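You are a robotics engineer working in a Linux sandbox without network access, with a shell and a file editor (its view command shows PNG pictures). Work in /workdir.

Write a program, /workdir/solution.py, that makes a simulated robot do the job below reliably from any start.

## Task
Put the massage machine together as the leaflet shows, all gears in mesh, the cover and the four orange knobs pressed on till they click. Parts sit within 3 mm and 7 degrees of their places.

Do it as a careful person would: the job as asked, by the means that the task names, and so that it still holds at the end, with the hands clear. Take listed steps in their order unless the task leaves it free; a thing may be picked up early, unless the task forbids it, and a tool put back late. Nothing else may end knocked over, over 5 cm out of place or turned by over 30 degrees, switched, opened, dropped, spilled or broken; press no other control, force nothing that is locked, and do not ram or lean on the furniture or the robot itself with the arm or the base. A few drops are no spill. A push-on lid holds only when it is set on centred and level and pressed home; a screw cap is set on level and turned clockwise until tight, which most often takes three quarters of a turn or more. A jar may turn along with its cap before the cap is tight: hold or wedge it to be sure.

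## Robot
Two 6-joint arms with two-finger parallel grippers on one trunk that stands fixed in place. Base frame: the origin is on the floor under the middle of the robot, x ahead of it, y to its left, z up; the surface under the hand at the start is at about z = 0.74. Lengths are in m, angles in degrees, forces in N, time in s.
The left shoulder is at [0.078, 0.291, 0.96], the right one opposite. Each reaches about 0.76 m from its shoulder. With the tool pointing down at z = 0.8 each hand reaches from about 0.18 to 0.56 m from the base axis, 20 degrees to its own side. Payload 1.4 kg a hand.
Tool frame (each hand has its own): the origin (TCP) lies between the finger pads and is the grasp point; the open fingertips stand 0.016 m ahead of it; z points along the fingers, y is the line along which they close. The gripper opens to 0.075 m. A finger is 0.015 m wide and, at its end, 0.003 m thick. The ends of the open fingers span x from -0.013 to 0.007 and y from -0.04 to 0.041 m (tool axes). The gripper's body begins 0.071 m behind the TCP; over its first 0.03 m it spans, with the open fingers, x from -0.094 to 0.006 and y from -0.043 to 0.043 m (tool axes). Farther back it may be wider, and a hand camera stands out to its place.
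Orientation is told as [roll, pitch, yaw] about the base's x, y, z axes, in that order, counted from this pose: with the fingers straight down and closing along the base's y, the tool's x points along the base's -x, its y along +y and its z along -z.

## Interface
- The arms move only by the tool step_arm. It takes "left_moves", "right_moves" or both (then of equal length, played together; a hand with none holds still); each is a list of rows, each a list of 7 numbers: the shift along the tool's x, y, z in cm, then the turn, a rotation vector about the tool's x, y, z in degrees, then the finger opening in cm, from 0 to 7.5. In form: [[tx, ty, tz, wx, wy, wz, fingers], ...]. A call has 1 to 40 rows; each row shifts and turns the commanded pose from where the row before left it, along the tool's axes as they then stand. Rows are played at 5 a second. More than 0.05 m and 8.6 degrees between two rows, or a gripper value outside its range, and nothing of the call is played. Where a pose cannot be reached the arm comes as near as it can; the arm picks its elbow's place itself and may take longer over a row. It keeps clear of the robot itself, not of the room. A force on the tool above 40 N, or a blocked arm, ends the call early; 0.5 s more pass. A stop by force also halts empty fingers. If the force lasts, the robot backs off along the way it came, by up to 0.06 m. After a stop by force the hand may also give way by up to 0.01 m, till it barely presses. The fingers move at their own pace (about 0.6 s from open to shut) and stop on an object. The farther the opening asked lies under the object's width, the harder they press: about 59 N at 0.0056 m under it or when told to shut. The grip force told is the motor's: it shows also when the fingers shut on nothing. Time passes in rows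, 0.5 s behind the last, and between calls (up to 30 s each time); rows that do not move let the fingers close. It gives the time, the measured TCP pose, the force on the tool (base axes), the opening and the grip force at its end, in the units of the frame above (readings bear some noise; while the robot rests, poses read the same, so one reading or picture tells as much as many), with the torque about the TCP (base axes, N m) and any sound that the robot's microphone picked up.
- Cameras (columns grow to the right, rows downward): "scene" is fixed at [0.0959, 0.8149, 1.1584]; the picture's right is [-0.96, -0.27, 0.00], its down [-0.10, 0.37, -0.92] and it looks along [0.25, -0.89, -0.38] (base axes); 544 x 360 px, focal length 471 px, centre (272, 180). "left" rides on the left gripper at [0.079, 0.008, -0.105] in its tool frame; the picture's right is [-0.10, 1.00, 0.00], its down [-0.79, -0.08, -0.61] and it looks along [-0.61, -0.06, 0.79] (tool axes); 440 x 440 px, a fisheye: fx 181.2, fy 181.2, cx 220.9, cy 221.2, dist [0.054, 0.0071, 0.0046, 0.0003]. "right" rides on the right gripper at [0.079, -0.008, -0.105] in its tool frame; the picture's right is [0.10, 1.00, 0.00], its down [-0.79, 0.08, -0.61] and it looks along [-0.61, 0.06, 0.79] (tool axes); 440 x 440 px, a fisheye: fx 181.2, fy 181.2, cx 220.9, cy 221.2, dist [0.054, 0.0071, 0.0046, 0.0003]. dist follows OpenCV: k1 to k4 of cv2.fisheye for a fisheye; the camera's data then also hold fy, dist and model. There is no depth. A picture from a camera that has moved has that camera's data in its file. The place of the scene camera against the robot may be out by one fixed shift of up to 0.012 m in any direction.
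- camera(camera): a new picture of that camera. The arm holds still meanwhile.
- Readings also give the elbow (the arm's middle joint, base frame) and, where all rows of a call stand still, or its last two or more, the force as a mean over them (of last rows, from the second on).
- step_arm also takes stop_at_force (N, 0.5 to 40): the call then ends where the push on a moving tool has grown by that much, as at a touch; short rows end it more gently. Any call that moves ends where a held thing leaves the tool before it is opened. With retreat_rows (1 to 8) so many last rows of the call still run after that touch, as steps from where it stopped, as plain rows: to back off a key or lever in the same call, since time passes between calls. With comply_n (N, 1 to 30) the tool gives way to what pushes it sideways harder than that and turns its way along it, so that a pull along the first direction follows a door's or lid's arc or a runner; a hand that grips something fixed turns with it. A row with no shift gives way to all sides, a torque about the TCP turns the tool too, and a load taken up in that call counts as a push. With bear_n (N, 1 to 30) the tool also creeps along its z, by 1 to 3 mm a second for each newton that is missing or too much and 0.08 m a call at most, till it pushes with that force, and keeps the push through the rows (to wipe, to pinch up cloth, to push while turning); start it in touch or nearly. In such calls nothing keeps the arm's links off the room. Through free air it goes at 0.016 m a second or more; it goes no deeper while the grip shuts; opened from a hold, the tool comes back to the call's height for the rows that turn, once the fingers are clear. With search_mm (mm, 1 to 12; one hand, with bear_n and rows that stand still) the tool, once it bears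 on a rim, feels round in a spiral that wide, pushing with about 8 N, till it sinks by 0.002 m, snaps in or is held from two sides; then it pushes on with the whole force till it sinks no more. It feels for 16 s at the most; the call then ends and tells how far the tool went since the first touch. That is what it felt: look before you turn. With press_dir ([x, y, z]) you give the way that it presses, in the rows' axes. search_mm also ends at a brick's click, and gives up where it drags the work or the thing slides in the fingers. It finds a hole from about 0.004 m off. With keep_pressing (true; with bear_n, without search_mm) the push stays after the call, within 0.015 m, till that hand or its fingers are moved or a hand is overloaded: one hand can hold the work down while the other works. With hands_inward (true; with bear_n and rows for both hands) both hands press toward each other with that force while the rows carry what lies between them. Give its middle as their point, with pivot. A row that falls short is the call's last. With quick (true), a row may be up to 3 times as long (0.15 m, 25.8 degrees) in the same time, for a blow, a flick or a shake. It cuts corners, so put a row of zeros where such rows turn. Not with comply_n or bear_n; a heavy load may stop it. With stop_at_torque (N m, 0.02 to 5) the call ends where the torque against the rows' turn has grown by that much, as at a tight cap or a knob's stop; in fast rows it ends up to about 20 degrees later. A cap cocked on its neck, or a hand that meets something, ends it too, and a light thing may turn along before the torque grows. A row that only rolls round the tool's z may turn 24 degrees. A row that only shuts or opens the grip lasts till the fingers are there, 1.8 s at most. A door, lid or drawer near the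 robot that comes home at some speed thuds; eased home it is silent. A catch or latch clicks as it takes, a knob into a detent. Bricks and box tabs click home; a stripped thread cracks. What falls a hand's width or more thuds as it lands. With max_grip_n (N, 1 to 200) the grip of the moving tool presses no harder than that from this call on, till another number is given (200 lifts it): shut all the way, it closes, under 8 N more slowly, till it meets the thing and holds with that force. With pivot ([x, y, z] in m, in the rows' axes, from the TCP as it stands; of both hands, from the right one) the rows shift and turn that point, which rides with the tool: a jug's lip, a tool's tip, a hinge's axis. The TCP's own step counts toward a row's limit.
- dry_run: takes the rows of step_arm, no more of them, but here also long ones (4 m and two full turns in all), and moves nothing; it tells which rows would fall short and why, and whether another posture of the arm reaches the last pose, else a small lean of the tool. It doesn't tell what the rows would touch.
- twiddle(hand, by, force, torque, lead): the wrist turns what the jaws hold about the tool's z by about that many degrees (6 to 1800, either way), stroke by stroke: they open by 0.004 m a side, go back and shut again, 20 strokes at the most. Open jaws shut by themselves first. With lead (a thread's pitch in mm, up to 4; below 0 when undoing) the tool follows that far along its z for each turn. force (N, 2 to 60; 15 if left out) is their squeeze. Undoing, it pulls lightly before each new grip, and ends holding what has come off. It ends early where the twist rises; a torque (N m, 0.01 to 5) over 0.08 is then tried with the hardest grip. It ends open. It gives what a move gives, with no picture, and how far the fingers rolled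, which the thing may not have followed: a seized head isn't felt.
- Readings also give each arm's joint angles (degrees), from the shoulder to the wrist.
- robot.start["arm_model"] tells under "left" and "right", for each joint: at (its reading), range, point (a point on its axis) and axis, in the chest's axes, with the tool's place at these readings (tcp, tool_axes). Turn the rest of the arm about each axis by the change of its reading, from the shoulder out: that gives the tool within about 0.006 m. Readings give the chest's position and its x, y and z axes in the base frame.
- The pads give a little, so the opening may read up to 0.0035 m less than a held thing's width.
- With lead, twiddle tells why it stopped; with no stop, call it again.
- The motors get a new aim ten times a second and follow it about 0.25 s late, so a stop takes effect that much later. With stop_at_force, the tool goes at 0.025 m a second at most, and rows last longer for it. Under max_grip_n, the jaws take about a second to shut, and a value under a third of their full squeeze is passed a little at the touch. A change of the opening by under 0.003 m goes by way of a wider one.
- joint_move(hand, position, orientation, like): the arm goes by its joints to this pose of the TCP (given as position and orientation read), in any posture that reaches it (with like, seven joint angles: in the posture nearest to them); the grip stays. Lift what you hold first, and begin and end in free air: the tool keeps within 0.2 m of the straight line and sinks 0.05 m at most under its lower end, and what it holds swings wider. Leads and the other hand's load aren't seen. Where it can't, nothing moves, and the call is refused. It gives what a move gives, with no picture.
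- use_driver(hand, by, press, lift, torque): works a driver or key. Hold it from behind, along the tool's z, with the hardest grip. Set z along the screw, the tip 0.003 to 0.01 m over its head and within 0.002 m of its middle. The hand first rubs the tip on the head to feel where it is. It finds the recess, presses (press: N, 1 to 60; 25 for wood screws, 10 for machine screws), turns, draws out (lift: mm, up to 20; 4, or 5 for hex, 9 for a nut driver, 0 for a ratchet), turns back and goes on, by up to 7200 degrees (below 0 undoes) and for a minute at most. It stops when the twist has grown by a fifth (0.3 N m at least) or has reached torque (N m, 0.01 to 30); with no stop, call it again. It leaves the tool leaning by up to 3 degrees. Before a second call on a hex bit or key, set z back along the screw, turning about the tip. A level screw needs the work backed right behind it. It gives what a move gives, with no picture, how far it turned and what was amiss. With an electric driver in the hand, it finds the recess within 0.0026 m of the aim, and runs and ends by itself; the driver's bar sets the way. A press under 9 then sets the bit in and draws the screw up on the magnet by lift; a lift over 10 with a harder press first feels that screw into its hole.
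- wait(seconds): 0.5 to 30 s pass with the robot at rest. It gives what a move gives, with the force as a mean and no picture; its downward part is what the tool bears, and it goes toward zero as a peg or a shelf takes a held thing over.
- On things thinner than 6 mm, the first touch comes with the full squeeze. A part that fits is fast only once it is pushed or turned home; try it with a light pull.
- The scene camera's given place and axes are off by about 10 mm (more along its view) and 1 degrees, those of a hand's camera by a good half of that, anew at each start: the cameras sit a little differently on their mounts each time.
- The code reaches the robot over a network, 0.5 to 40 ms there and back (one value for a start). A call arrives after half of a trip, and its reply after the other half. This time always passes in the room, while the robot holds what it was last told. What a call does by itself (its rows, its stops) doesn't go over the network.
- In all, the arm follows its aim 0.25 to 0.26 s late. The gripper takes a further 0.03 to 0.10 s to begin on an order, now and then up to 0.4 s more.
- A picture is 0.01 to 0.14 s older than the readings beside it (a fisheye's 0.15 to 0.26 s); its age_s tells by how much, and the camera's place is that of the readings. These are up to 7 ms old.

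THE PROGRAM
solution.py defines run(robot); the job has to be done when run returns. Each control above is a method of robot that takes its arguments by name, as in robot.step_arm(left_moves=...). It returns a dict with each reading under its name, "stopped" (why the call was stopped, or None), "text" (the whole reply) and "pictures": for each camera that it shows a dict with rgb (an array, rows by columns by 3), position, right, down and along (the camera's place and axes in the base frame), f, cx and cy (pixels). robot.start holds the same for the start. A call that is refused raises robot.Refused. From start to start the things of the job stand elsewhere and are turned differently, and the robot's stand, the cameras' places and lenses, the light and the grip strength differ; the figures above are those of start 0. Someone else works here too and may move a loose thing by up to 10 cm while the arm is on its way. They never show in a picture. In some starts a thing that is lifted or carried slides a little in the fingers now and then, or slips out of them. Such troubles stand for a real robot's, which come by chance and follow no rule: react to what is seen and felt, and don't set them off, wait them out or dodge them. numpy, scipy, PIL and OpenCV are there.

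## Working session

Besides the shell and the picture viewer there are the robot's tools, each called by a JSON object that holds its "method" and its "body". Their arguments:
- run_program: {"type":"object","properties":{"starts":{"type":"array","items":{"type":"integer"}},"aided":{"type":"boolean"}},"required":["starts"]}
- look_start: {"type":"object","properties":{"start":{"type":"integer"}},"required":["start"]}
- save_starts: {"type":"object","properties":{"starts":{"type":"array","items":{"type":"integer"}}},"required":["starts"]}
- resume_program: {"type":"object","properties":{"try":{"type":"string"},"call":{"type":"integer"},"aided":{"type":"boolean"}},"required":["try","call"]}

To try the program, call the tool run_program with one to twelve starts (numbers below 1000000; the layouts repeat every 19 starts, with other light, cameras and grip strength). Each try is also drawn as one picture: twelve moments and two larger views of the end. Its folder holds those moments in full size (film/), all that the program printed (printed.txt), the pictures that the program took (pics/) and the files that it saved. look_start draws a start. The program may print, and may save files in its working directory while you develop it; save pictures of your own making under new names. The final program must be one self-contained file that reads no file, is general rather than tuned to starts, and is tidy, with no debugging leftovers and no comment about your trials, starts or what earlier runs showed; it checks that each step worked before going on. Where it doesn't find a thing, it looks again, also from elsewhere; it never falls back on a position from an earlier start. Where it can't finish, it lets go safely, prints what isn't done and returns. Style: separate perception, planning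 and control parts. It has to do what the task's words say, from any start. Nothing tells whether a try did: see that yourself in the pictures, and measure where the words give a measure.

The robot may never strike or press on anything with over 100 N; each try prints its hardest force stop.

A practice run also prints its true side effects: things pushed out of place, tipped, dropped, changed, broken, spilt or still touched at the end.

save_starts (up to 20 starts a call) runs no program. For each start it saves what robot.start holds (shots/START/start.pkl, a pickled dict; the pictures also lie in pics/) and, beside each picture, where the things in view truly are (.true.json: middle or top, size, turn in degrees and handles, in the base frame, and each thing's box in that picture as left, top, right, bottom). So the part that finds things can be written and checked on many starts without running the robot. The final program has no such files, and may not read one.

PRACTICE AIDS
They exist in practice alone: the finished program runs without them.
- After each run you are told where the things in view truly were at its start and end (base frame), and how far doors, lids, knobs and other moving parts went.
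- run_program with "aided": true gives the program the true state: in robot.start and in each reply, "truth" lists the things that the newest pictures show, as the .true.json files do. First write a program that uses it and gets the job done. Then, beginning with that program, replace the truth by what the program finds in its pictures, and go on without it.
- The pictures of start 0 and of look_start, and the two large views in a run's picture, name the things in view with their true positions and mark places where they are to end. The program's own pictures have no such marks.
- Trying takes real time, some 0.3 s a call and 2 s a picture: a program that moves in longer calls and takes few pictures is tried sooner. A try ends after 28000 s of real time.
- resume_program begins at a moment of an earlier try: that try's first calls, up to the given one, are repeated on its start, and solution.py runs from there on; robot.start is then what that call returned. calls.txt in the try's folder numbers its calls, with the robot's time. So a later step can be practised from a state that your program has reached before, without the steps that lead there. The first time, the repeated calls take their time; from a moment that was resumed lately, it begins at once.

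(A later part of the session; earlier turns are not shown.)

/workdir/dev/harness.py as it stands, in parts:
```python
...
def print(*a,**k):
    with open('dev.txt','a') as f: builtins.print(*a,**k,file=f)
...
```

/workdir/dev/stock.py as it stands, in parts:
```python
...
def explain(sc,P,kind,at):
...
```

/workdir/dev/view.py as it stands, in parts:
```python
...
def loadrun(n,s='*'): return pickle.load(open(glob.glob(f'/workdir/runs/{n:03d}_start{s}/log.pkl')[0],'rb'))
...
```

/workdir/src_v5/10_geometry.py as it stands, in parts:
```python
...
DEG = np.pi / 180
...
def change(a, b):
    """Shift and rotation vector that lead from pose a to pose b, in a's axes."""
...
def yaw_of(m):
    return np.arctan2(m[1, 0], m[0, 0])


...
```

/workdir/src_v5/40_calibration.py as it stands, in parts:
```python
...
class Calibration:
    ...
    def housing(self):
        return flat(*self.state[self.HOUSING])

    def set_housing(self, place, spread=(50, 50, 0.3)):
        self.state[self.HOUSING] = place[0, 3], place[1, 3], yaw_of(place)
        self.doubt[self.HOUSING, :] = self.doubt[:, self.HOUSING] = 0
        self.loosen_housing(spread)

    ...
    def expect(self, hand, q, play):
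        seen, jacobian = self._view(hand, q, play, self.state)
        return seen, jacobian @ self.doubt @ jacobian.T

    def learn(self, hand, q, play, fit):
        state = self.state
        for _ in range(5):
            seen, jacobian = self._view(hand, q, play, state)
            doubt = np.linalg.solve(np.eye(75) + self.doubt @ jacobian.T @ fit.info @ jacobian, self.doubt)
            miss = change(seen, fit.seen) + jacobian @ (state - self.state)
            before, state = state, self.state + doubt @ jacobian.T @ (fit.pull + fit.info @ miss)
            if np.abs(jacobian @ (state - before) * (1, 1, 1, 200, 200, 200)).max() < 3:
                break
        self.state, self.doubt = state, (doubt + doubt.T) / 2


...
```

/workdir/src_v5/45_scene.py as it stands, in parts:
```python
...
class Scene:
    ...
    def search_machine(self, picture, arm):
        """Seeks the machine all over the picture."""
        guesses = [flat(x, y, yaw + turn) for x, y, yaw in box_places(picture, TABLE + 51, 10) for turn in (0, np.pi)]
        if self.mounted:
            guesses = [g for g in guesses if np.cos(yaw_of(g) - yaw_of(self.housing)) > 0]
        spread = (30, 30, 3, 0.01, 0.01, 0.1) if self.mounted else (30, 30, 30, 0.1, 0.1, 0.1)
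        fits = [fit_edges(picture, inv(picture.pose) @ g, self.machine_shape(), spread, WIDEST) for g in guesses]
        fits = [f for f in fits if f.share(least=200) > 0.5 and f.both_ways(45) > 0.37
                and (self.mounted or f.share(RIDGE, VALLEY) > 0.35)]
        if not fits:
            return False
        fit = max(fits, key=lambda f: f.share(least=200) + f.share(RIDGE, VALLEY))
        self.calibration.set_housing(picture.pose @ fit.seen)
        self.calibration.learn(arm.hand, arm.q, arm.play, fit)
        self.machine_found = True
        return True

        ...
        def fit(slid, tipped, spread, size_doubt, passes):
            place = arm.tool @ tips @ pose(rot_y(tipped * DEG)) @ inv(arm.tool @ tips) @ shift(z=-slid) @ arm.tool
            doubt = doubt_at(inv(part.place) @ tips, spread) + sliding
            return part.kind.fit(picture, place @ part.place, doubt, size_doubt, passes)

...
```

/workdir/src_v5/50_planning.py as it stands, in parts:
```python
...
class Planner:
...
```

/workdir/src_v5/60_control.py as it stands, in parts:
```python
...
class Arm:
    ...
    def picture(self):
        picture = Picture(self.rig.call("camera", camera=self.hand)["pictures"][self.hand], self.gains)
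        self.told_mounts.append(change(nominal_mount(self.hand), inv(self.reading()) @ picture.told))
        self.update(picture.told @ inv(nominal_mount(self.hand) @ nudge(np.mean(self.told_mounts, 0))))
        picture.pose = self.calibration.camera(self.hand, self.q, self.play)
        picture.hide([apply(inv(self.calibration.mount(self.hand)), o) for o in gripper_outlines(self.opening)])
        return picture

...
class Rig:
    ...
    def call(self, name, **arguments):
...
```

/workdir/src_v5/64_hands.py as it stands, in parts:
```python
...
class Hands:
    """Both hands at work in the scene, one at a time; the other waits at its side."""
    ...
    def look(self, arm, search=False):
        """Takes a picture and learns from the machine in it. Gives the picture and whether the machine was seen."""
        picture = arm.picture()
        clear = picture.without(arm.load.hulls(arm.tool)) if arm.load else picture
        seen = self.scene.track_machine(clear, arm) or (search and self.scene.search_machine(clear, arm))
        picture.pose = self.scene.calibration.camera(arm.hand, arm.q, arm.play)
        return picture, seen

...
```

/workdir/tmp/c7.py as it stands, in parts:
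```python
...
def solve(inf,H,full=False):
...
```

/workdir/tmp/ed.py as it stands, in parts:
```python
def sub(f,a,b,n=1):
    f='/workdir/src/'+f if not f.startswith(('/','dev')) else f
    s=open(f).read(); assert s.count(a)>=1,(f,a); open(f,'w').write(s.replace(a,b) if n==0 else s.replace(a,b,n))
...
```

```bash
cd /workdir && cat src/60_control.py src/64_hands.py
```

```text
# ----------------------------------------------------------------------------
# Control: moving the soft arms to true poses
# ----------------------------------------------------------------------------
LAGS = np.radians([[0.22, 1.1, 0.4, 0.55, 0.45, 0.38],  # how far each joint stops short, turning back ...
                   [0.22, 0.75, 0.35, 0.55, 0.45, 0.38]])  # ... and turning on
CREEP_LAGS = np.radians([0, 1.0, 0.55, -0.55, 0, 0])  # the same while the hand sinks slowly
KICKED = (0, 3, 4, 5)  # the joints that answer well to a short kick
KICK_DEAD = np.radians([0.45, 0, 0, 0.3, 0.55, 0.25])  # a kick moves a joint only beyond this ...
KICK_GAIN = np.array([0.37, 1, 1, 0.42, 0.5, 0.45])  # ... and then by this share
KICK_SCATTER = 0.08 * DEG
STRETCHED = -25 * DEG  # beyond this angle of the elbow the arm takes longer to come to rest


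class Trouble(Exception):
    """A step did not go as planned."""


class Lost(Trouble):
    """A thing is not where it was."""


class Slipped(Lost):
    """A held thing has left the fingers."""


def best_turns(error, slope):
    """The turns of up to three kicked joints that leave the least error, counting their own scatter."""
    least, best = error @ error, np.zeros(6)
    for joints in itertools.chain(*[itertools.combinations(KICKED, count) for count in (1, 2, 3)]):
        used = np.isin(range(6), joints)
        turns = -np.linalg.lstsq(slope * used, error, rcond=None)[0] * used
        scatter = slope * used * (KICK_SCATTER + 0.2 * np.abs(turns))
        left = np.sum((error + slope @ turns) ** 2) + np.sum(scatter ** 2)
        if left < least:
            least, best = left, turns
    return best


class Arm:
    def __init__(self, rig, hand):
        self.rig, self.hand, self.calibration = rig, hand, rig.calibration
        self.aim = self.reading()
        self.q, self.play = inverse(hand, self.aim), np.zeros(6)
        self.asked_opening, self.load, self.lags = 75.0, None, LAGS.copy()
        first = Picture(rig.reply["pictures"][hand])
        self.calibration.mounts[hand] = find_mount(first, hand, self.opening)[0]
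        first.hide([apply(inv(self.calibration.mount(hand)), o) for o in gripper_outlines(self.opening)])
        self.gains, self.told_mounts = first.table_gains(), []

    def _value(self, name):
        return self.rig.reply[f"{self.hand}_{name}"]

    def reading(self):
        turn = Rotation.from_euler("xyz", self._value("orientation"), degrees=True).as_matrix()
        return pose(turn @ DOWN, np.array(self._value("position")) * 1000)

    @property
    def opening(self):
        return self._value("grip_width") * 1000

    @property
    def tool(self):
        return self.calibration.tool(self.hand, self.q, self.play)

    @property
    def aimed(self):
        return inverse(self.hand, self.aim)

    def update(self, reading):
        q = inverse(self.hand, reading)
        if q is None:
            return
        way = np.linalg.norm(change(forward(self.hand, self.q), reading) * (1, 1, 1, 150, 150, 150))
        if way > 0.6:
            self.calibration.travelled(self.hand, way)
            self.play = np.clip(self.play + (q - self.q) / SLACK, -1, 1)
        self.q = q

    def picture(self):
        picture = Picture(self.rig.call("camera", camera=self.hand)["pictures"][self.hand], self.gains)
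        self.told_mounts.append(change(nominal_mount(self.hand), inv(self.reading()) @ picture.told))
        self.update(picture.told @ inv(nominal_mount(self.hand) @ nudge(np.mean(self.told_mounts, 0))))
        picture.pose = self.calibration.camera(self.hand, self.q, self.play)
        picture.hide([apply(inv(self.calibration.mount(self.hand)), o) for o in gripper_outlines(self.opening)])
        return picture

    def joints(self, tool):
        q = self.calibration.joints(self.hand, tool)
        if joint_room(q) < 0:
            raise Trouble(f"the {self.hand} hand cannot reach there")
        return q

    def rows(self, path):
        tools = [self.aim] + [forward(self.hand, q) for q in path]
        steps = [change(a, b) for a, b in itertools.pairwise(tools)]
        return [[*(s[:3] / 10).tolist(), *np.degrees(s[3:]).tolist(), self.asked_opening / 10] for s in steps]

    def step(self, path, **options):
        """Plays joint poses, one a row, and gives the reply."""
        reply = self.rig.call("step_arm", **{f"{self.hand}_moves": self.rows(path)}, **options)
        self.aim = forward(self.hand, path[-1])
        if reply["stopped"] or "out of reach" in reply["text"] or "bear_n" in options:
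            self.anchor()
        if "left the tool" in (reply["stopped"] or ""):
            raise Slipped(f"a part slipped out of the {self.hand} hand")
        return reply

    def run(self, path, **options):
        for first in range(0, len(path), 40):
            reply = self.step(path[first:first + 40], **options)
            if reply["stopped"] or "out of reach" in reply["text"]:
                raise Trouble(f"the {self.hand} hand was stopped: {reply['stopped'] or 'out of reach'}")

    def anchor(self):
        """Sets the command to where the arm stands."""
        self.aim = self.reading()
        self.rig.call("joint_move", hand=self.hand, position=self._value("position"),
                      orientation=self._value("orientation"), like=self._value("joint angles"))

    def spaced(self, stations, step):
        """Rows along straight lines in joint space, easing out slowly enough for the soft arm not to swing."""
        stations = [self.aimed] + list(stations)
        dense = np.vstack([np.linspace(a, b, 8, endpoint=False) for a, b in itertools.pairwise(stations)]
                          + [stations[-1]])
        tools = [forward(self.hand, q) for q in dense]
        moves = np.array([change(a, b) for a, b in itertools.pairwise(tools)])
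        needs = (np.linalg.norm(moves[:, :3], axis=1) / step, np.linalg.norm(moves[:, 3:], axis=1) / (7.5 * DEG),
                 np.abs(np.diff(dense, axis=0))[:, :3].max(1) / (5 * DEG))
        rows = np.r_[0, np.cumsum(np.max(needs, 0) + 1e-9)]
        for count in itertools.count(1):
            pace = np.minimum(np.minimum(0.5 * np.arange(1, count + 1), 0.25 * np.arange(count, 0, -1)), 1)
            if pace.sum() >= rows[-1]:
                marks = np.cumsum(pace) / pace.sum() * rows[-1]
                return list(np.stack([np.interp(marks, rows, column) for column in dense.T], 1))

    def move(self, *tools, step=40.0):
        """Goes through these poses, aiming beyond each by the joints' lag, and learns that lag anew."""
        stations, last, play, joints = [], self.q, self.play, np.arange(6)
        for tool in tools:
            q = self.joints(tool)
            play = np.clip(play + (q + SLACK * play - last) / (0.5 * SLACK), -1, 1)
            leg, last = q + SLACK * play - last, q + SLACK * play
            stations.append(last + np.tanh(leg / (0.2 * DEG)) * self.lags[(leg > 0) * 1, joints])
        path, before = self.spaced(stations, step), self.q
        self.run(path + path[-1:] * (3 if last[2] < STRETCHED else 1))
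        swung = ((self.q - before) * np.sign(leg) > 0.6 * DEG) & (np.abs(leg) > 0.2 * DEG)
        used = (leg[swung] > 0) * 1, joints[swung]
        lags = np.clip((self.aimed - self.q) * np.sign(leg), 0, 2 * LAGS[0])[swung]
        self.lags[used] += 0.6 * (lags - self.lags[used])

    def straight(self, tool, step=20.0):
        start = self.tool
        count = 1 + int(np.linalg.norm(change(start, tool)[:3]) / 15)
        self.move(*[between(start, tool, (k + 1) / count) for k in range(count)], step=step)

    def trim(self, tool, tolerance, rounds=3):
        """Kicks the joints that help most, till the fingertips or the load's foot lie within the tolerance."""
        level = pose(at=(tool @ (self.load.place if self.load else shift(z=16)))[:3, 3])

        def miss(q):
            there = self.calibration.tool(self.hand, q, self.play) @ inv(tool) @ level
            return change(level, there) * (1, 1, 0, 20, 20, 30)

        for _ in range(rounds):
            error = miss(self.q)
            wanted = best_turns(error, np.array([miss(self.q + 1e-4 * axis) - error for axis in np.eye(6)]).T / 1e-4)
            if error @ error < tolerance ** 2 or not wanted.any():
                return
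            way = np.sign(wanted)
            wanted = np.clip(wanted + SLACK * (way - self.play) * np.abs(way), -1.2 * DEG, 1.2 * DEG)
            rest = np.where(way == 0, self.aimed, self.q + wanted)
            kick = np.where(way == 0, rest, self.q + wanted / KICK_GAIN + way * KICK_DEAD)
            self.run([kick, rest, np.where(np.arange(6) == 3, wanted + self.aimed, rest)])

    def grip(self, opening, **options):
        self.asked_opening = float(np.clip(opening, 0, 75))
        self.run([self.aimed] * 2, **options)

    def bear(self, force, rows=8, shifts=()):
        """Presses straight down with a force, meanwhile shifting the tool's pose in the base frame."""
        start = self.calibration.tool(self.hand, self.q)
        down = change(forward(self.hand, self.q), forward(self.hand, self.joints(shift(z=-5) @ start)))[:3]
        path = [self.joints(move @ start) + CREEP_LAGS for move in shifts] or [self.q + CREEP_LAGS]
        self.step(path + path[-1:] * (rows - len(path)), bear_n=force, press_dir=unit(down).tolist())

    def can_pass(self, tools):
        """Asks the robot whether the arm gets through these poses without meeting itself."""
        stations = [self.aimed] + [self.calibration.joints(self.hand, tool) for tool in tools]
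        if min(joint_room(q) for q in stations) < 0:
            return False
        path = [q for a, b in itertools.pairwise(stations) for q in np.linspace(a, b, 4)[1:]]
        reply = self.rig.call("dry_run", **{f"{self.hand}_moves": self.rows(path)})
        return "would fall short" not in reply["text"]


class Rig:
    """The robot with its latest readings."""

    def __init__(self, robot, calibration):
        self.robot, self.reply, self.calibration = robot, robot.start, calibration
        self.clicks = 0
        self.arms = {hand: Arm(self, hand) for hand in SIDE}

    def call(self, name, **arguments):
        try:
            reply = getattr(self.robot, name)(**arguments)
        except self.robot.Refused as refusal:
            raise Trouble(f"{name} was refused: {refusal}") from refusal
        self.clicks += any(sound in str(reply.get("heard")) for sound in ("snap", "click"))
        if "left_position" in reply:
            self.reply = reply
            for arm in self.arms.values():
                arm.update(arm.reading())
        return reply
# ----------------------------------------------------------------------------
# Control: looking round, and picking up and setting down parts
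# ----------------------------------------------------------------------------
SURVEY = ((40, 50, 930, 20, 0), (-20, 170, 890, -25, 0), (60, 330, 900, -20, 15), (130, 170, 890, 15, 25),
          (110, 0, 880, 35, 20), (10, -40, 860, -30, 5))  # ahead of and beside the machine, height, yaw, lean
SCATTER = (30, 30, 15, 15, 8)  # how far a repeated survey strays from these


class Hands:
    """Both hands at work in the scene, one at a time; the other waits at its side."""

    def __init__(self, robot, scene, planner):
        self.scene, self.planner = scene, planner
        self.rig = Rig(robot, scene.calibration)
        self.arms, self.parked = self.rig.arms, set()
        self.random = np.random.default_rng(0)

    def look(self, arm, search=False):
        """Takes a picture and learns from the machine in it. Gives the picture and whether the machine was seen."""
        picture = arm.picture()
        clear = picture.without(arm.load.hulls(arm.tool)) if arm.load else picture
        seen = self.scene.track_machine(clear, arm) or (search and self.scene.search_machine(clear, arm))
        picture.pose = self.scene.calibration.camera(arm.hand, arm.q, arm.play)
        return picture, seen

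    def go(self, arm, target):
        arm.move(*(self.planner.route(arm, target) if self.scene.leaflet is not None else [target]))

    def park(self, arm):
        if arm.hand not in self.parked:
            self.go(arm, tool_pose((270, 420 * SIDE[arm.hand], 950)))
            self.parked.add(arm.hand)

    def make_way(self, arm):
        for other in self.arms.values():
            if other is not arm:
                self.park(other)

    def travel(self, arm, target):
        self.make_way(arm)
        self.parked.discard(arm.hand)
        self.go(arm, target)

    def rise(self, arm, height):
        arm.straight(self.planner.within_reach(arm.hand, shift(z=height) @ arm.tool))

    def survey(self, earlier, scatter):
        """Looks at the whole table with both hands and takes stock. Gives the views, with the earlier ones."""
        scene, views = self.scene, list(earlier)
        for arm in self.arms.values():
            views.append((self.look(arm, search=True)[0], arm.hand, arm.q, arm.play))
        for hand, arm in self.arms.items():
            arm.asked_opening = 75
            for ahead, beside, z, yaw, lean in SURVEY + self.random.uniform(-1, 1, (6, 5)) * SCATTER * scatter:
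                at = scene.housing[:3, 3] + (ahead, SIDE[hand] * beside, z - TABLE)
                azimuth = np.arctan2(*(at - shoulder_of(hand))[1::-1])
                view = tool_pose(at, azimuth + SIDE[hand] * yaw * DEG, lean * DEG)
                self.travel(arm, self.planner.within_reach(hand, view))
                views.append((self.look(arm, search=True)[0], hand, arm.q, arm.play))
        if not scene.machine_found:
            raise Lost("the housing was not found")
        for picture, *posture in views:
            picture.pose = scene.calibration.camera(*posture)
        scene.take_stock([view[0] for view in views])
        return views

    def inspect(self, plan):
        """Looks at a part from close by. Returns whether it still lies as it did when the plan was made."""
        arm, part, before = self.arms[plan.hand], plan.part, plan.part.place
        arm.asked_opening = plan.grip.wide
        self.travel(arm, self.planner.viewpoint(plan))
        picture, _ = self.look(arm)
        if self.scene.see_loose(picture, part, False):
            moved = change(before, part.place)
            turned = 0 if part.kind in (KNOB, MOTOR, IDLER) else wrap(moved[5], part.kind.period)
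            return np.linalg.norm(moved[:2]) < 12 and abs(turned) < 0.15
        if not self.scene.seek_loose(picture, part):
            raise Lost(f"the {part.kind.name} is no longer in its place")
        return False

    def pick(self, plan):
        arm, part, scene = self.arms[plan.hand], plan.part, self.scene
        if np.linalg.norm((arm.tool - plan.grasp())[:2, 3]) > 12:
            arm.straight(shift(z=(arm.tool - plan.grasp())[2, 3]) @ plan.grasp())
        arm.straight(shift(z=POISE) @ plan.grasp())
        picture, _ = self.look(arm)
        if not (scene.see_loose(picture, part, True) or scene.hides(picture, part)):
            raise Trouble(f"the {part.kind.name} is not between the fingers")
        arm.trim(shift(z=POISE) @ plan.grasp(), 2)
        for _ in range(3):
            arm.straight(plan.grasp())
            if (arm.tool - plan.grasp())[2, 3] < 2.5:
                break
        arm.trim(plan.grasp(), 2.5)
        arm.grip(0)
        if not plan.grip.fits(arm.opening):
            raise Trouble(f"the {part.kind.name} was not gripped")
        scene.loose.remove(part)
        plan.origin = upright(part.place)
        part.place, arm.load = inv(arm.tool) @ part.place @ pose(rot_z(plan.grip.skew)), part
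        scene.see_gripped(self.look(arm)[0], arm)
        plan.hold = part.place
        self.rise(arm, 30)
        if not plan.grip.fits(arm.opening):
            raise Slipped(f"the {part.kind.name} slipped out of the fingers")

    def let_go(self, plan):
        """Opens the hand and lifts it off the part."""
        arm, part = self.arms[plan.hand], plan.part
        arm.load, part.place = None, arm.tool @ part.place
        above = shift(z=part.kind.solid.height - plan.grip.tip + 16) @ arm.tool
        for _ in range(3):
            with contextlib.suppress(Slipped):
                arm.grip(self.planner.release_opening(arm, plan.grip))
                arm.straight(self.planner.within_reach(arm.hand, above))
                return

    def set_down(self, plan, stops):
        """Sets the held part on the table; one that has tipped too far to be levelled rights itself there."""
        arm, part = self.arms[plan.hand], plan.part
        stop = stops[self.planner.best_turn(arm.hand, plan.grip, plan.hold, stops) or 0]

        def low_over(height):
            holds = [between(part.place, plan.hold, share) for share in (0, 0.5, 1)]
            tool = max((stop @ inv(hold) for hold in holds), key=lambda t: min(self.planner.room(arm.hand, t), DEG))
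            return shift(z=TABLE + height - apply(tool @ part.place, part.kind.solid.base)[:, 2].min()) @ tool

        self.travel(arm, low_over(30))
        self.scene.see_held(self.look(arm)[0], arm)
        arm.straight(low_over(5))
        arm.bear(3 if tilt_of(arm.tool @ part.place) < 4 * DEG else 8)
        self.let_go(plan)
        part.place = upright(part.place)
        self.scene.loose.append(part)

    def give_up(self, plan):
        """Puts a part that is still held back where it was, and lifts the hand."""
        arm = self.arms[plan.hand]
        if arm.load and plan.grip.fits(arm.opening):
            self.rise(arm, 30)
            self.set_down(plan, alike(plan.part.kind, plan.origin))
        else:
            arm.load = None
            arm.grip(plan.grip.wide)
            self.rise(arm, 45)
```

```bash
cd /workdir && cat src/67_insertion.py src/70_job.py; cat dev/harness.py; cat build.sh
```

```text
# ----------------------------------------------------------------------------
# Control: putting a held part into its seat
# ----------------------------------------------------------------------------
LOOKOUTS = ((0, 0, 0), (55, 0, 35), (30, 90, 45), (30, -90, 45), (0, 0, 70))  # ahead of and beside a seat, higher
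TRIES = (0, 0, 2, -2, 3.5, -3.5)  # offsets along the line of sight, where a picture tells least


class Insertion:
    def __init__(self, hands, plan):
        self.hands, self.scene, self.planner = hands, hands.scene, hands.planner
        self.plan, self.part, self.kind = plan, plan.part, plan.part.kind
        self.arm, self.clicks = hands.arms[plan.hand], hands.rig.clicks
        self.turn = 0  # which of the turns that look alike the part goes in with

    @property
    def goal(self):
        return alike(self.kind, self.plan.seat.goal())[self.turn]

    @property
    def clicked(self):
        return self.hands.rig.clicks > self.clicks

    def held(self):
        """The held part's place in the housing."""
        return inv(self.scene.housing) @ self.arm.tool @ self.part.place

    def offset(self):
        return (self.held() - self.goal)[:3, 3]

    def tool_over(self, height, aside=(0, 0)):
        return self.scene.housing @ shift(*aside, height) @ self.goal @ inv(self.part.place)

    def look(self, search=False):
        """Looks at the machine and at the held part. Returns whether each was seen."""
        picture, seen = self.hands.look(self.arm, search)
        held = self.scene.see_held(picture, self.arm)
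        if self.kind is KNOB and seen:
            self.scene.see_disc_turn(picture.without(self.part.hulls(self.arm.tool)), self.plan.seat.mate.part)
        return seen, held

    def hover(self, ahead=0, beside=0, higher=0):
        """Brings the held part over its seat, or near it."""
        goals = [self.scene.housing @ goal for goal in alike(self.kind, self.plan.seat.goal())]
        self.turn = self.planner.best_turn(self.arm.hand, self.plan.grip, self.part.place, goals)
        if self.turn is None:
            raise Trouble(f"the {self.kind.name} cannot be put in as it is held")
        tool = self.tool_over(max(self.scene.machine_height() + 10 - self.goal[2, 3], DEPTH[self.kind] + 20))
        tool = pose(at=rot_z(yaw_of(tool)) @ (-ahead, beside, higher)) @ tool
        self.hands.travel(self.arm, self.planner.within_reach(self.arm.hand, tool))

    def carry(self):
        """Brings the held part over its seat, with a look at the machine on the way."""
        for lookout in LOOKOUTS[self.kind is COVER:]:
            self.hover(*lookout)
            if self.look(search=True)[0]:
                if np.linalg.norm(self.offset()[:2]) > 10:
                    self.hover()
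                return
        raise Lost("the machine was not seen")

    def line_up(self, height, aside=(0, 0)):
        """Brings the held part level and straight over its goal."""
        for _ in range(3):
            self.arm.straight(self.tool_over(height, aside))
            if not self.look()[1] and self.kind is COVER:
                raise Trouble("the cover is not seen in the fingers")
            miss = change(shift(*aside, height) @ self.goal, self.held())
            if np.linalg.norm(miss[:2]) < 7 and np.linalg.norm(miss[3:]) < (3 if self.kind is COVER else 7) * DEG:
                self.arm.trim(self.tool_over(height, aside), 0.7)
                return
        raise Trouble(f"the {self.kind.name} does not come over its seat")

    def wiggle(self, force):
        """Presses while the held part is led round a small circle and turned to and fro."""
        foot = pose(at=(self.arm.tool @ self.part.place)[:3, 3])
        radius, turn = (2.5 if self.kind is KNOB else 4), {IDLER: 6, DRIVE: 4, DISC: 5}.get(self.kind, 1.5) * DEG
        moves = [flat(radius * np.cos(a), radius * np.sin(a), turn * np.sin(a / 2), 0)
                 for a in np.linspace(0, 4 * np.pi, 15)]
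        self.arm.bear(force, 20, [foot @ move @ inv(foot) for move in moves + [np.eye(4)]])

    def seen_in_seat(self):
        """The part's place against its goal in a new picture, or None."""
        place = self.scene.see_in_seat(self.hands.look(self.arm)[0], self.kind, self.goal)
        return None if place is None else inv(self.goal) @ place

    def is_down(self):
        """Whether the held part has gone all the way down, by what is felt and seen."""
        felt, seen = self.offset()[2], self.seen_in_seat()
        return felt < 2.5 if seen is None else felt < 6 and seen[2, 3] < 4

    def lower(self):
        """Lowers the held part into its seat."""
        depth, drift = DEPTH[self.kind], np.zeros(2)
        if self.kind is COVER:
            self.line_up(31)
        for attempt, distance in enumerate(TRIES):
            if attempt or self.offset()[2] > depth + 26:
                self.arm.straight(self.tool_over(depth + 18))
            if attempt and self.kind is KNOB:
                self.look()
            aside = distance * unit((inv(self.scene.housing) @ self.arm.tool)[:2, 0])
            self.line_up(depth + 5, aside + drift)
            self.arm.bear(6)
            touch = self.offset()
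            if touch[2] > 2 and not self.clicked:
                self.wiggle(6)
            for force in (14, 28):
                if self.kind is COVER and not self.clicked and self.offset()[2] < depth - 2:
                    self.arm.bear(force, 12)
            if self.clicked or (self.kind is not COVER and self.is_down()):
                return
            drift = np.clip(drift - 0.6 * (touch[:2] - aside), -2.5, 2.5)
            self.hands.rise(self.arm, depth + 4 - self.offset()[2])
        raise Trouble(f"the {self.kind.name} does not go in")

    def press(self, force):
        """Presses on the released part with the shut fingertips, so that it can follow its seat."""
        arm = self.arm
        arm.grip(0)
        top = apply(self.scene.housing @ self.goal, (0, 0, self.kind.solid.height + (5 if self.kind is KNOB else 14)))
        tip = (np.clip(-40 * arm.tool[2, 0], -4, 4), 0, 16)
        over = pose(arm.tool[:3, :3], top - arm.tool[:3, :3] @ tip)
        arm.straight(over)
        arm.trim(over, 1.5)
        arm.bear(force, 12)
        self.hands.rise(arm, 20)

    def is_home(self):
        """Whether the released part has clicked or, if it has no catch, has stayed down. Notes how it is turned."""
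        if self.kind in (COVER, KNOB):
            return self.clicked
        seen = self.seen_in_seat()
        if seen is not None:
            self.part.place = self.goal @ pose(rot_z(yaw_of(seen)))
        return seen is None or seen[2, 3] < 4.5

    def release(self):
        """Lets go of the part in its seat, and presses it home if it needs that."""
        seat = self.plan.seat
        self.part.place, seat.part = self.goal, self.part
        self.scene.mounted.append(self.part)
        seat.done = self.is_home()
        for force in (10, 18, 28):
            if not seat.done:
                with contextlib.suppress(Trouble):
                    self.press(force)
                seat.done = self.is_home()
        if not seat.done and self.seen_in_seat() is None:
            self.scene.mounted.remove(self.part)
            seat.part = None
            raise Lost(f"the {self.kind.name} has left its seat")

    def run(self):
        self.carry()
        try:
            self.lower()
            self.hands.let_go(self.plan)
        except Slipped:
            self.hands.let_go(self.plan)
            if self.seen_in_seat() is None:
                raise
        self.release()
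# ----------------------------------------------------------------------------
# The job: look round, then fetch, put in and check one part after the other
# ----------------------------------------------------------------------------
SETBACKS = 8  # so many may happen in one step of the leaflet


class Job:
    def __init__(self, robot):
        self.scene = Scene()
        self.planner = Planner(self.scene)
        self.hands = Hands(robot, self.scene, self.planner)
        self.steps = leaflet_steps()
        self.plan, self.failed = None, []

    def find_all(self):
        """Looks round, and again from elsewhere while a part is missing."""
        views = []
        for scatter in (bool(self.scene.footing), 1, 1):
            views = self.hands.survey(views, scatter)
            if not any(map(self.scene.missing, KINDS)):
                break

    def choose(self, plans, kind):
        """The best of the plans that the robot finds clear of its own body."""
        def cost(plan):
            return plan.cost + 0.3 * (plan.hand in self.hands.parked) + sum(map(plan.is_like, self.failed))

        for plan in sorted(plans, key=cost):
            arm = self.hands.arms[plan.hand]
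            self.hands.make_way(arm)
            if arm.can_pass(self.planner.outline(plan)):
                return plan
        raise Lost(f"no {kind.name} was found within reach")

    def fetch(self, kind, make_plans):
        """Takes a part to its seat, or to a stop on its way there."""
        for _ in range(4):
            plan = self.choose(make_plans(), kind)
            if self.hands.inspect(plan):
                break
        else:
            raise Trouble(f"the {kind.name} does not keep its place")
        self.plan = plan
        self.hands.pick(plan)
        if plan.stops:
            self.hands.set_down(plan, plan.stops)
        else:
            Insertion(self.hands, plan).run()
        self.plan = None

    def fill(self, seat):
        while seat.part is None:
            self.fetch(seat.kind, lambda: [plan for part in self.scene.loose if part.kind is seat.kind
                                           for plan in self.planner.ranked(part, seat)[:40]])

    def clear_the_way(self):
        """Moves those discs and knobs to freer spots that the finished machine would put out of reach."""
        for index in (-2, -1):
            seat = self.steps[index][0]
            ahead = [other for step in self.steps[:len(self.steps) + index + 1] for other in step
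                     if other is not seat and other.part is None]
            later = Planner(self.scene.foreseen(ahead, seat.kind))
            for part in [part for part in self.scene.loose if part.kind is seat.kind]:
                ways = functools.partial(self.planner.via_table, part, seat, later)
                if not later.can_take(part) and ways():
                    self.fetch(seat.kind, ways)

    def free_hand(self):
        """Gives up the plan that a setback has interrupted."""
        if self.plan is not None:
            self.hands.give_up(self.plan)
            self.failed.append(self.plan)
            self.plan = None

    def do_step(self, seats):
        """Fills the seats of one step of the leaflet, and starts anew after a setback."""
        lost = not self.scene.machine_found
        for setback in itertools.count():
            try:
                self.free_hand()
                if lost:
                    self.find_all()
                    lost = False
                if seats[0].kind in (DRIVE, COVER) and setback < 2:
                    self.clear_the_way()
                for seat in np.roll(seats, -setback):
                    self.fill(seat)
                break
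            except Trouble as trouble:
                if setback == SETBACKS:
                    raise
                print(f"Trying again, because {trouble}.")
                lost = lost or isinstance(trouble, Lost) or setback % 3 == 2
        if not all(seat.done for seat in seats):
            raise Trouble(f"a {seats[0].kind.name} cannot be pressed home")

    def withdraw(self):
        """Lets go of what is still held, and takes both hands away."""
        for action in (self.free_hand, *[functools.partial(self.hands.park, arm) for arm in self.hands.arms.values()]):
            try:
                action()
            except Trouble as trouble:
                print(f"Could not withdraw fully, because {trouble}.")

    def left_to_do(self):
        return [seat.kind.name for seats in self.steps for seat in seats if not seat.done]


def run(robot):
    job = Job(robot)
    try:
        for seats in job.steps:
            job.do_step(seats)
    except Trouble as trouble:
        print(f"Stopped, because {trouble}. Not in place: {', '.join(job.left_to_do())}.")
    finally:
        job.withdraw()
import pickle, os, time, traceback, builtins
np.set_printoptions(precision=1,suppress=True,linewidth=200)
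def print(*a,**k):
    with open('dev.txt','a') as f: builtins.print(*a,**k,file=f)
U=np.array([1,1,1,57.3,57.3,57.3])
class Logged:
    def __init__(s,robot): s._r=robot; s.start=robot.start; s.Refused=robot.Refused; s.log=[('start',{},robot.start)]; s.notes=[]
    def __getattr__(s,name):
        if name.startswith('__'): raise AttributeError(name)
        def f(**k):
            r=getattr(s._r,name)(**k); s.log.append((name,k,r))
            extra={a:b for a,b in r.items() if not a.startswith(('left_','right_','chest','left joints','right joints')) and a not in('text','time','pictures','truth','taken') and not a.startswith('stopped in') and b is not None}
            if name!='dry_run' and extra or name=='dry_run' and 'would fall' in r['text']: print(f"  #{len(s.log)-1} t{r.get('time')}",name,{a:b for a,b in k.items() if 'moves' not in a and a!='press_dir'},str(extra)[:230])
            return r
        return f
    def note(s,**k): s.notes.append(dict(k,call=len(s.log)-1))
    def save(s): pickle.dump((s.log,s.notes),open('log.pkl','wb'))
WORD={'battery':'battery','motor':'motor','idler':'idler','drive gear':'drive','cover':'cover','disc':'disc','knob':'knob'}
def true_rel(job,kind,near):
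    "true place of the part of this kind nearest to `near` (housing frame)"
    T=job.rig.reply.get('truth') or []
    H=[t for t in T if 'housing' in t['name']]
    if H: job.trueH=flat(H[0]['centre'][0]*1e3,H[0]['centre'][1]*1e3,H[0]['yaw']*DEG)
    if not T or not hasattr(job,'trueH'): return None
    C=[(apply(inv(job.trueH),np.array(t['centre'])*1e3)-(0,0,t['size'][2]*500),t) for t in T if WORD[kind.name] in t['name']]
    if not C: return None
    c,t=min(C,key=lambda c:np.linalg.norm(c[0]-near[:3,3]))
    return np.r_[c-near[:3,3],wrap(t['yaw']*DEG-yaw_of(job.trueH)-yaw_of(near),kind.period)/DEG,t['tilt']]
def wrap_method(cls,name,after=None,before=None):
    old=getattr(cls,name)
    def new(self,*a,**k):
        if before: before(self,*a,**k)
        r=old(self,*a,**k)
        if after: after(self,r,*a,**k)
        return r
    setattr(cls,name,new)
JOB=[None]
def ncall(): return len(JOB[0].rig.robot.log)-1
def held_line(job,arm,tag):
    ins=getattr(job,'ins',None)
    if arm.load is None or ins is None or ins.turn is None: return
    g=ins.goal
    m=inv(job.scene.housing)@arm.tool@arm.load.place
    e=np.r_[m[:3,3]-g[:3,3],change(pose(g[:3,:3]),pose(m[:3,:3]))[3:]/DEG]
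    print(f'  #{ncall()} {tag} est',e,'true',true_rel(job,arm.load.kind,g) if tag[:4] in('look','held') else '','F',np.array(arm._value('wrist_force')),'w%.1f'%arm.opening)
def after_look(job,r,arm,*a,**k):
    job.rig.robot.note(kind='look',hand=arm.hand,q=arm.q,play=arm.play,pose=r[0].pose,tool=arm.tool,housing=job.scene.housing,seen=r[1],opening=arm.opening,gains=arm.gains,
        load=arm.load and (arm.load.kind.name,arm.load.place),mounted=[(p.kind.name,p.place) for p in job.scene.mounted],loose=[(p.kind.name,p.place) for p in job.scene.loose])
    held_line(job,arm,'look' if r[1] else 'look(no machine)')
wrap_method(Hands,'look',after_look)
wrap_method(Scene,'see_held',lambda s,r,p,arm:held_line(JOB[0],arm,'held' if r else 'held(not seen)'))
wrap_method(Scene,'see_gripped',lambda s,r,p,arm:print(f'  #{ncall()} gripped',r,'w%.1f'%arm.opening,arm.load.place[:3,3]))
wrap_method(Scene,'see_loose',lambda s,r,p,part,k:print(f'  #{ncall()} loose',r,part.place[:2,3],round(yaw_of(part.place)/DEG),'true-est',true_rel(JOB[0],part.kind,inv(s.housing)@part.place)))
wrap_method(Scene,'take_stock',lambda s,r,*a:print('stock',[(p.kind.name[:3],*p.place[:2,3].round().astype(int).tolist()) for p in s.loose],'housing',s.housing[:2,3],round(yaw_of(s.housing)/DEG),'missing',[k.name for k in KINDS if s.missing(k)]))
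wrap_method(Scene,'see_disc_turn',lambda s,r,p,d:print(f'  #{ncall()} disc turn %.1f -> %.1f'%(d.y0/DEG,yaw_of(d.place)/DEG),'true-est',true_rel(JOB[0],DISC,d.place)),lambda s,p,d:setattr(d,'y0',yaw_of(d.place)))
wrap_method(Arm,'trim',lambda arm,r,tool,*a,**k:print(f'  #{ncall()} trim',arm.miss0,'->',(arm.tool@shift(z=16)-tool@shift(z=16))[:3,3],change(tool,arm.tool)[3:]/DEG,'n',ncall()-arm.n0),
    lambda arm,tool,*a,**k:arm.__dict__.update(n0=ncall(),miss0=(arm.tool@shift(z=16)-tool@shift(z=16))[:3,3]))
wrap_method(Arm,'bear',lambda arm,r,*a,**k:held_line(JOB[0],arm,'bear%g%s'%(a[0],'w' if len(a)>2 else '')))
wrap_method(Part,'weigh_turn',lambda s,r,p,f:s.kind is DRIVE and print('  votes',s.votes))
def before_pick(job,plan):
    job.ins=None;job.plan=plan
    print(f"#{ncall()} t{job.rig.reply['time']:.0f} PICK {plan.part.kind.name} {plan.hand} lean {plan.lean/DEG:.0f} heading {wrap(plan.heading)/DEG:.0f} width {plan.grip.width} cost {plan.cost:.1f}",'via table' if plan.stops else '')
wrap_method(Hands,'pick',None,before_pick)
def before_grip(arm,opening,**k):
    if opening==0 and not JOB[0].ins: print(f'  #{ncall()} at grasp',change(JOB[0].plan.grasp(),arm.tool)[:2],'z %.1f'%(arm.tool-JOB[0].plan.grasp())[2,3])
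wrap_method(Arm,'grip',None,before_grip)
wrap_method(Insertion,'__init__',lambda s,r,*a:setattr(JOB[0],'ins',s))
wrap_method(Scene,'see_in_seat',lambda s,r,p,kind,goal:print(f'  #{ncall()} home?' if any(a.load for a in JOB[0].rig.arms.values()) else 'DONE',kind.name,None if r is None else change(goal,r)*U,'true',true_rel(JOB[0],kind,goal)))
wrap_method(Insertion,'press',None,lambda s,f:print('PRESS',f))
wrap_method(Hands,'__init__',lambda job,r,*a:JOB.__setitem__(0,job))
_run=run
def run(robot):
    robot=Logged(robot)
    try: _run(robot)
    except Exception: print(traceback.format_exc());builtins.print('CRASH')
    finally: robot.save()
#!/bin/bash
# ./build.sh [experiment.py]: concatenates src/*.py (plus dev harness and experiment) into solution.py
cd /workdir
python - "$@" <<'P'
import glob,sys
parts=[open(f).read().rstrip('\n') for f in sorted(glob.glob('src/*.py'))]
lib='\n\n\n'.join(parts)+'\n'
open('dev/lib.py','w').write(lib)
extra=[open(f).read() for f in (['dev/harness.py']+sys.argv[1:] if sys.argv[1:] else [])]
open('solution.py','w').write('\n\n'.join([lib]+extra))
P
```

```bash
cd /workdir/tmp && cat ed.py && cat > e1.py <<'E'
from ed import *
f='../src/40_calibration.py'
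sub(f,'''        return seen, jacobian @ self.doubt @ jacobian.T

''','''        return seen, jacobian @ self.doubt @ jacobian.T

    def is_news(self, hand, q, play, fit):
        """Whether the housing is seen too far from where it was for an error of the arm to explain."""
        seen, doubt = self.expect(hand, q, play)
        miss = change(seen, fit.seen)
        return miss @ np.linalg.solve(doubt + np.linalg.pinv(fit.info), miss) > 30

''')
f='../src/45_scene.py'
sub(f,'''        miss = change(seen, fit.seen)
        moved = miss @ np.linalg.solve(doubt + np.linalg.pinv(fit.info), miss) > 30
''','''        moved = self.calibration.is_news(arm.hand, arm.q, arm.play, fit)
''')
sub(f,'''        self.calibration.set_housing(picture.pose @ fit.seen)
        self.calibration.learn''','''        if not self.machine_found or self.calibration.is_news(arm.hand, arm.q, arm.play, fit):
            self.calibration.set_housing(picture.pose @ fit.seen)
        self.calibration.learn''')
sub('../src/70_job.py','and setback < 2:','and setback < 5:')
E
python e1.py && cd .. && ./build.sh dev/none.py && cat dev/hous.py dev/stocktest.py dev/view.py
```

```text
def sub(f,a,b,n=1):
    f='/workdir/src/'+f if not f.startswith(('/','dev')) else f
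    s=open(f).read(); assert s.count(a)>=1,(f,a); open(f,'w').write(s.replace(a,b) if n==0 else s.replace(a,b,n))
def between(f,a,b,new):
    "replaces from the start of a up to (not including) b"
    f='/workdir/src/'+f if not f.startswith(('/','dev')) else f
    s=open(f).read(); i=s.index(a); j=s.index(b,i+1) if b else len(s); open(f,'w').write(s[:i]+new+s[j:])
from shw import *
run,s=map(int,sys.argv[1:3]);L,N=loadrun(run,s);last=None
for n in N[:int(sys.argv[3])]:
    h=n['housing'];print(n['call'],n['hand'][0],int(n['seen']),h[:2,3].round(1),round(yaw_of(h)/DEG,1),end=' | ')
if sys.argv[4:]:
    ims=[]
    for c in map(int,sys.argv[4:]):
        n=[n for n in N if n['call']==c][0];p=picn(L,n);seen=inv(p.pose)@n['housing'];X=apply(seen,HOUSING_SHAPE(inv(seen)[:3,3])[0])
        ims.append(zoom(p,p.pixels(n['housing'][:3,3]+(0,0,30)),130,400,[X[p.shows(p.project(X))]],label=c,gain=1.3))
    save(grid(ims,4))
from stock import *
import time
for d in sorted(g for r in sys.argv[1:] for g in glob.glob(f'/workdir/runs/{int(r):03d}_start*')):
    run,s=int(d.split('/')[-1][:3]),int(d.split('start')[1]);L,N=loadrun(run,s)
    sc,P=survey(run,s);sc.take_stock(P)
    from held import WORD
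    T={}
    for n in N[:14]:
        for t in L[n['call']][2].get('truth') or []: T[(t['name'],round(t['centre'][0],2),round(t['centre'][1],2))]=np.array(t['centre'][:2])*1e3
    bad=[(p.kind.name,p.place[:2,3].round()) for p in sc.loose if T and min([np.linalg.norm(c-p.place[:2,3]) for k,c in T.items() if WORD[p.kind.name] in k[0]]+[99])>25]
    print(s,[k.name for k in KINDS if sc.missing(k)],bad,end=' | ',flush=True)
import sys;sys.path.insert(0,'/workdir/dev')
from lib import *
import pickle,glob
from PIL import Image
np.set_printoptions(precision=2,suppress=True,linewidth=200)
def loadrun(n,s='*'): return pickle.load(open(glob.glob(f'/workdir/runs/{n:03d}_start{s}/log.pkl')[0],'rb'))
def pic(L,i,pose=None):
    d=list(L[i][2]['pictures'].values())[0];p=Picture(d);p.raw=d['rgb']
    if pose is not None: p.pose=pose
    return p
def save(a,f='/workdir/tmp/a.png'): Image.fromarray(np.clip(a,0,255).astype(np.uint8)).save(f)
def crop(p,target,half,n=400,up=None):
    z=np.array(target)-p.pose[:3,3];z=unit(z)
    y=-np.array(up,float) if up is not None else p.pose[:3,1]
    x=unit(np.cross(y,z));y=np.cross(z,x)
    u=np.linspace(-half,half,n);U,V=np.meshgrid(u,u)
    uv=p.pixels(np.array(target)+U[...,None]*x+V[...,None]*y).astype(np.float32)
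    return cv2.remap(p.raw,uv,None,cv2.INTER_CUBIC)
def grid(ims,w):
    ims=list(ims)+[np.zeros_like(ims[0])]*(-len(ims)%w)
    return np.vstack([np.hstack(ims[i:i+w]) for i in range(0,len(ims),w)])
def zoom(p,c,half,n=400,curves=(),gain=1.3,label=None):
    "raw pixel crop around pixel c with curves (camera-frame points) drawn"
    k=n/(2*half);A=np.array([[k,0,n/2-k*c[0]],[0,k,n/2-k*c[1]]])
    im=np.clip(cv2.warpAffine(p.raw,A,(n,n),flags=cv2.INTER_CUBIC)*float(gain),0,255).astype(np.uint8)
    for X,col in zip(curves,[(0,255,0),(255,0,255),(0,255,255),(255,255,0)]*9):
        for u in p.project(X)*k+A[:,2]:
            if np.all(np.abs(u)<5000): cv2.circle(im,tuple(np.rint(u*16).astype(int)),12,col,-1,cv2.LINE_AA,4)
    if label: cv2.putText(im,str(label),(3,14),0,.45,(255,255,0),1,cv2.LINE_AA)
    return im
```

```bash
cd /workdir && grep -n "is_news" src/*.py; cat dev/shw.py dev/stock.py dev/held.py; cat dev/sum.py
```

```text
src/40_calibration.py:86:    def is_news(self, hand, q, play, fit):
src/45_scene.py:73:        moved = self.calibration.is_news(arm.hand, arm.q, arm.play, fit)
src/45_scene.py:93:        if not self.machine_found or self.calibration.is_news(arm.hand, arm.q, arm.play, fit):
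from view import *
from held import picn,KN
def show(run,s,calls,kind,half=45,n_=330):
    L,N=loadrun(run,s);ims=[]
    for c in calls:
        n=[n for n in N if n['call']==c][0]
        p=picn(L,n)
        cands=[pl for k,pl in n['loose'] if k==kind.name]
        pl=min(cands,key=lambda pl:np.linalg.norm(pl[:3,3]-n['tool'][:3,3]))
        f=kind.fit(p,pl,ON_TABLE)
        cur=[]
        for P in (f.place,):
            seen=inv(p.pose)@P; X=apply(seen,kind.solid(inv(seen)[:3,3])[0]);cur.append(X[p.shows(p.project(X))])
        ims.append(zoom(p,p.pixels(pl[:3,3]+(0,0,10)),half,n_,cur,label=f'{s} #{c} n{f.count} {f.score:.2f}'))
    return ims
import sys;sys.path.insert(0,'/workdir/dev')
from shw import *
def survey(run,s,a=0,count=14):
    L,N=loadrun(run,s);N=[n for n in N if n['call']>=a][:count]
    sc=Scene();h=N[-1]['housing'];sc.calibration.state[72:]=h[0,3],h[1,3],yaw_of(h)
    P=[picn(L,n) for n in N]
    sc.leaflet,sc.platform=find_leaflet(P),find_platform(P)
    sc.mounted=[Part(KN[k],pl) for k,pl in N[-1]['mounted']]
    return sc,P
def explain(sc,P,kind,at):
    P=[sc.table_only(p) for p in P]
    axes=[np.arange(a-80,a+80,2.) for a in at];pts=np.stack(np.meshgrid(*axes,TABLE+kind.level),-1)[:,:,0]
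    V=[TopView(p,pts) for p in P];S=[kind.spot(v) for v in V]
    marks=cv2.GaussianBlur(sum(v.weight*np.maximum(s,0) for v,s in zip(V,S))/(sum(v.weight for v in V)+.1),(0,0),1)
    print('mark',marks[33:48,33:48].max(),'w',np.array([v.weight[40,40] for v in V]),'spot',np.array([s[35:46,35:46].max() for s in S]))
    ims=[]
    for i in np.argsort([-v.weight[40,40] for v in V])[:4]:
        f=kind.seek(P[i],flat(*at));print(i,'share %.2f'%f.share(least=40),f.count,f.place[:3,3])
        X=apply(f.seen,kind.solid(inv(f.seen)[:3,3])[0]);X=X[P[i].shows(P[i].project(X))]
        ims.append(zoom(P[i],P[i].pixels(np.r_[at,750]),60,330,[X],label=i,gain=1.1))
    save(grid(ims,4))
if __name__=='__main__':
    run,s,a=map(int,sys.argv[1:4]);explain(*survey(run,s,a),KN[sys.argv[4]],list(map(float,sys.argv[5:7])))
from view import *
import lib
KN={k.name:k for k in KINDS}
WORD={'battery':'battery','motor':'motor','idler':'idler','drive gear':'drive','cover':'cover','disc':'disc','knob':'knob'}
def picn(L,n):
    d=list(L[n['call']][2]['pictures'].values())[0];p=Picture(d,n['gains']);p.raw=d['rgb'];p.pose=n['pose']
    p.hide([apply(inv(p.pose)@n['tool'],o) for o in gripper_outlines(n['opening'])]);return p
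def true_in_housing(r,name,near):
    T=r.get('truth') or [];H=[t for t in T if 'housing' in t['name']]
    if not H: return None
    H=flat(H[0]['centre'][0]*1e3,H[0]['centre'][1]*1e3,H[0]['yaw']*DEG)
    C=[apply(inv(H),np.array(t['centre'])*1e3)-(0,0,t['size'][2]*500) for t in T if WORD[name] in t['name']]
    C=[c for c in C if np.linalg.norm(c-near)<10]
    return C[0] if C else None
def held_cases(runs):
    for f in runs:
        L,N=pickle.load(open(f+'/log.pkl','rb'))
        for n in N:
            if n['kind']=='look' and n['load'] and n['seen']:
                name,place=n['load'];m=inv(n['housing'])@n['tool']@place
                t=true_in_housing(L[n['call']][2],name,m[:3,3])
                if t is not None:
                    m=m.copy();m[:3,3]=t;p=picn(L,n);yield f,n,name,p,inv(p.pose)@n['housing']@m
import sys,glob,re
run=int(sys.argv[1])
for d in sorted(glob.glob(f'/workdir/runs/{run:03d}_start*'),key=lambda d:int(d.split('start')[1])):
    if sys.argv[2:] and d.split('start')[1] not in sys.argv[2:]: continue
    o=[]
    try: lines=open(d+'/dev.txt').read().split('\n')
    except OSError: continue
    for l in lines:
        m=re.match(r'#(\d+) t(\d+) PICK (\w+).*?(left|right) lean (-?\d+).*width ([\d.]+)',l)
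        if m: o.append(f" {m[3][:3]}{m[4][0].upper()}{m[5]}{'w' if m[6]=='52' else ''}{'*' if 'via' in l else ''}:")
        elif re.search(r'bear\d+w',l): o.append('w')
        elif re.search(r'bear\d+',l): o.append('b')
        elif "'snap'" in l or "'click'" in l: o.append('!')
        elif "'heard'" in l or 'stopped' in l: o.append('<'+l.split()[0]+l[l.rfind('{'):][:70]+'>')
        elif 'no machine' in l: o.append('n')
        elif 'held(not' in l: o.append('h')
        elif 'gripped False' in l: o.append('g')
        elif 'loose False' in l: o.append('l')
        elif l.startswith('DONE'): o.append('?' if 'None' in l else '')
        elif l.startswith('PRESS'): o.append('p')
        elif l.startswith(('SETBACK','Trying','Stopped','Could not','Traceback')) or 'Error' in l: o.append(' ['+l.replace('Trying again, because ','')[:70]+']')
        elif l.startswith('stock') and not l.endswith('[]'): o.append(' {'+l[l.rfind('missing'):]+'}')
    print(d.split('start')[1]+':',''.join(o)[:900])
```

```bash
cd /workdir/dev && export OMP_NUM_THREADS=1 OPENBLAS_NUM_THREADS=1 && cat > replay.py <<'E'
from shw import *
class Fake:
    Refused=RuntimeError
    def __init__(s,L): s.L=L;s.start=L[0][2];s.i=0
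    def __getattr__(s,name): return lambda **k: s.L[s.i][2]
def replay_survey(run,s,count=14):
    L,N=loadrun(run,s);r=Fake(L);sc=Scene();h=Hands(r,sc,Planner(sc));n=0
    for i,(name,k,reply) in enumerate(L):
        if not i: continue
        r.i=i
        if name=='camera':
            arm=h.arms[k['camera']];p,seen=h.look(arm,True);n+=1
            print(i,arm.hand[0],int(seen),sc.housing[:2,3].round(1),round(yaw_of(sc.housing)/DEG,1),end=' | ')
            if n==count: break
        else: h.rig.call(name)
    print()
if __name__=='__main__':
    for s in sys.argv[2:]: replay_survey(int(sys.argv[1]),int(s))
E
python replay.py 25 41; python hous.py 25 41 14
```

```text
1 l 1 [298.1  54.3] -86.0 | 2 r 1 [310.3  53.3] -85.3 | 5 l 1 [308.1  55. ] -85.9 | 7 l 1 [307.8  56.2] -86.1 | 9 l 1 [309.3  55.7] -86.4 | 11 l 1 [309.3  56. ] -86.2 | 13 l 1 [308.9  56. ] -86.4 | 15 l 1 [308.9  55.9] -86.3 | 18 r 1 [308.4  55.1] -86.5 | 20 r 1 [308.7  55. ] -86.4 | 22 r 1 [307.   55.1] -86.6 | 24 r 1 [307.2  55.1] -86.6 | 26 r 1 [307.2  55.3] -86.5 | 28 r 1 [307.2  55.4] -86.6 | 
1 l 1 [298.1  54.3] -86.0 | 2 r 1 [326.2  49.5] -87.4 | 5 l 1 [295.7  54.1] -85.8 | 7 l 1 [294.4  57.2] -86.7 | 9 l 1 [296.3  55.8] -86.9 | 11 l 1 [297.   56.5] -86.6 | 13 l 1 [296.2  56.4] -86.7 | 15 l 1 [296.4  56.2] -86.6 | 18 r 1 [325.2  48.9] -87.2 | 20 r 1 [325.3  48.8] -87.2 | 22 r 1 [323.5  49.5] -87.6 | 24 r 1 [323.9  49.7] -87.6 | 26 r 1 [323.1  50.1] -87.4 | 28 r 1 [323.3  50.4] -87.5 | 
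```

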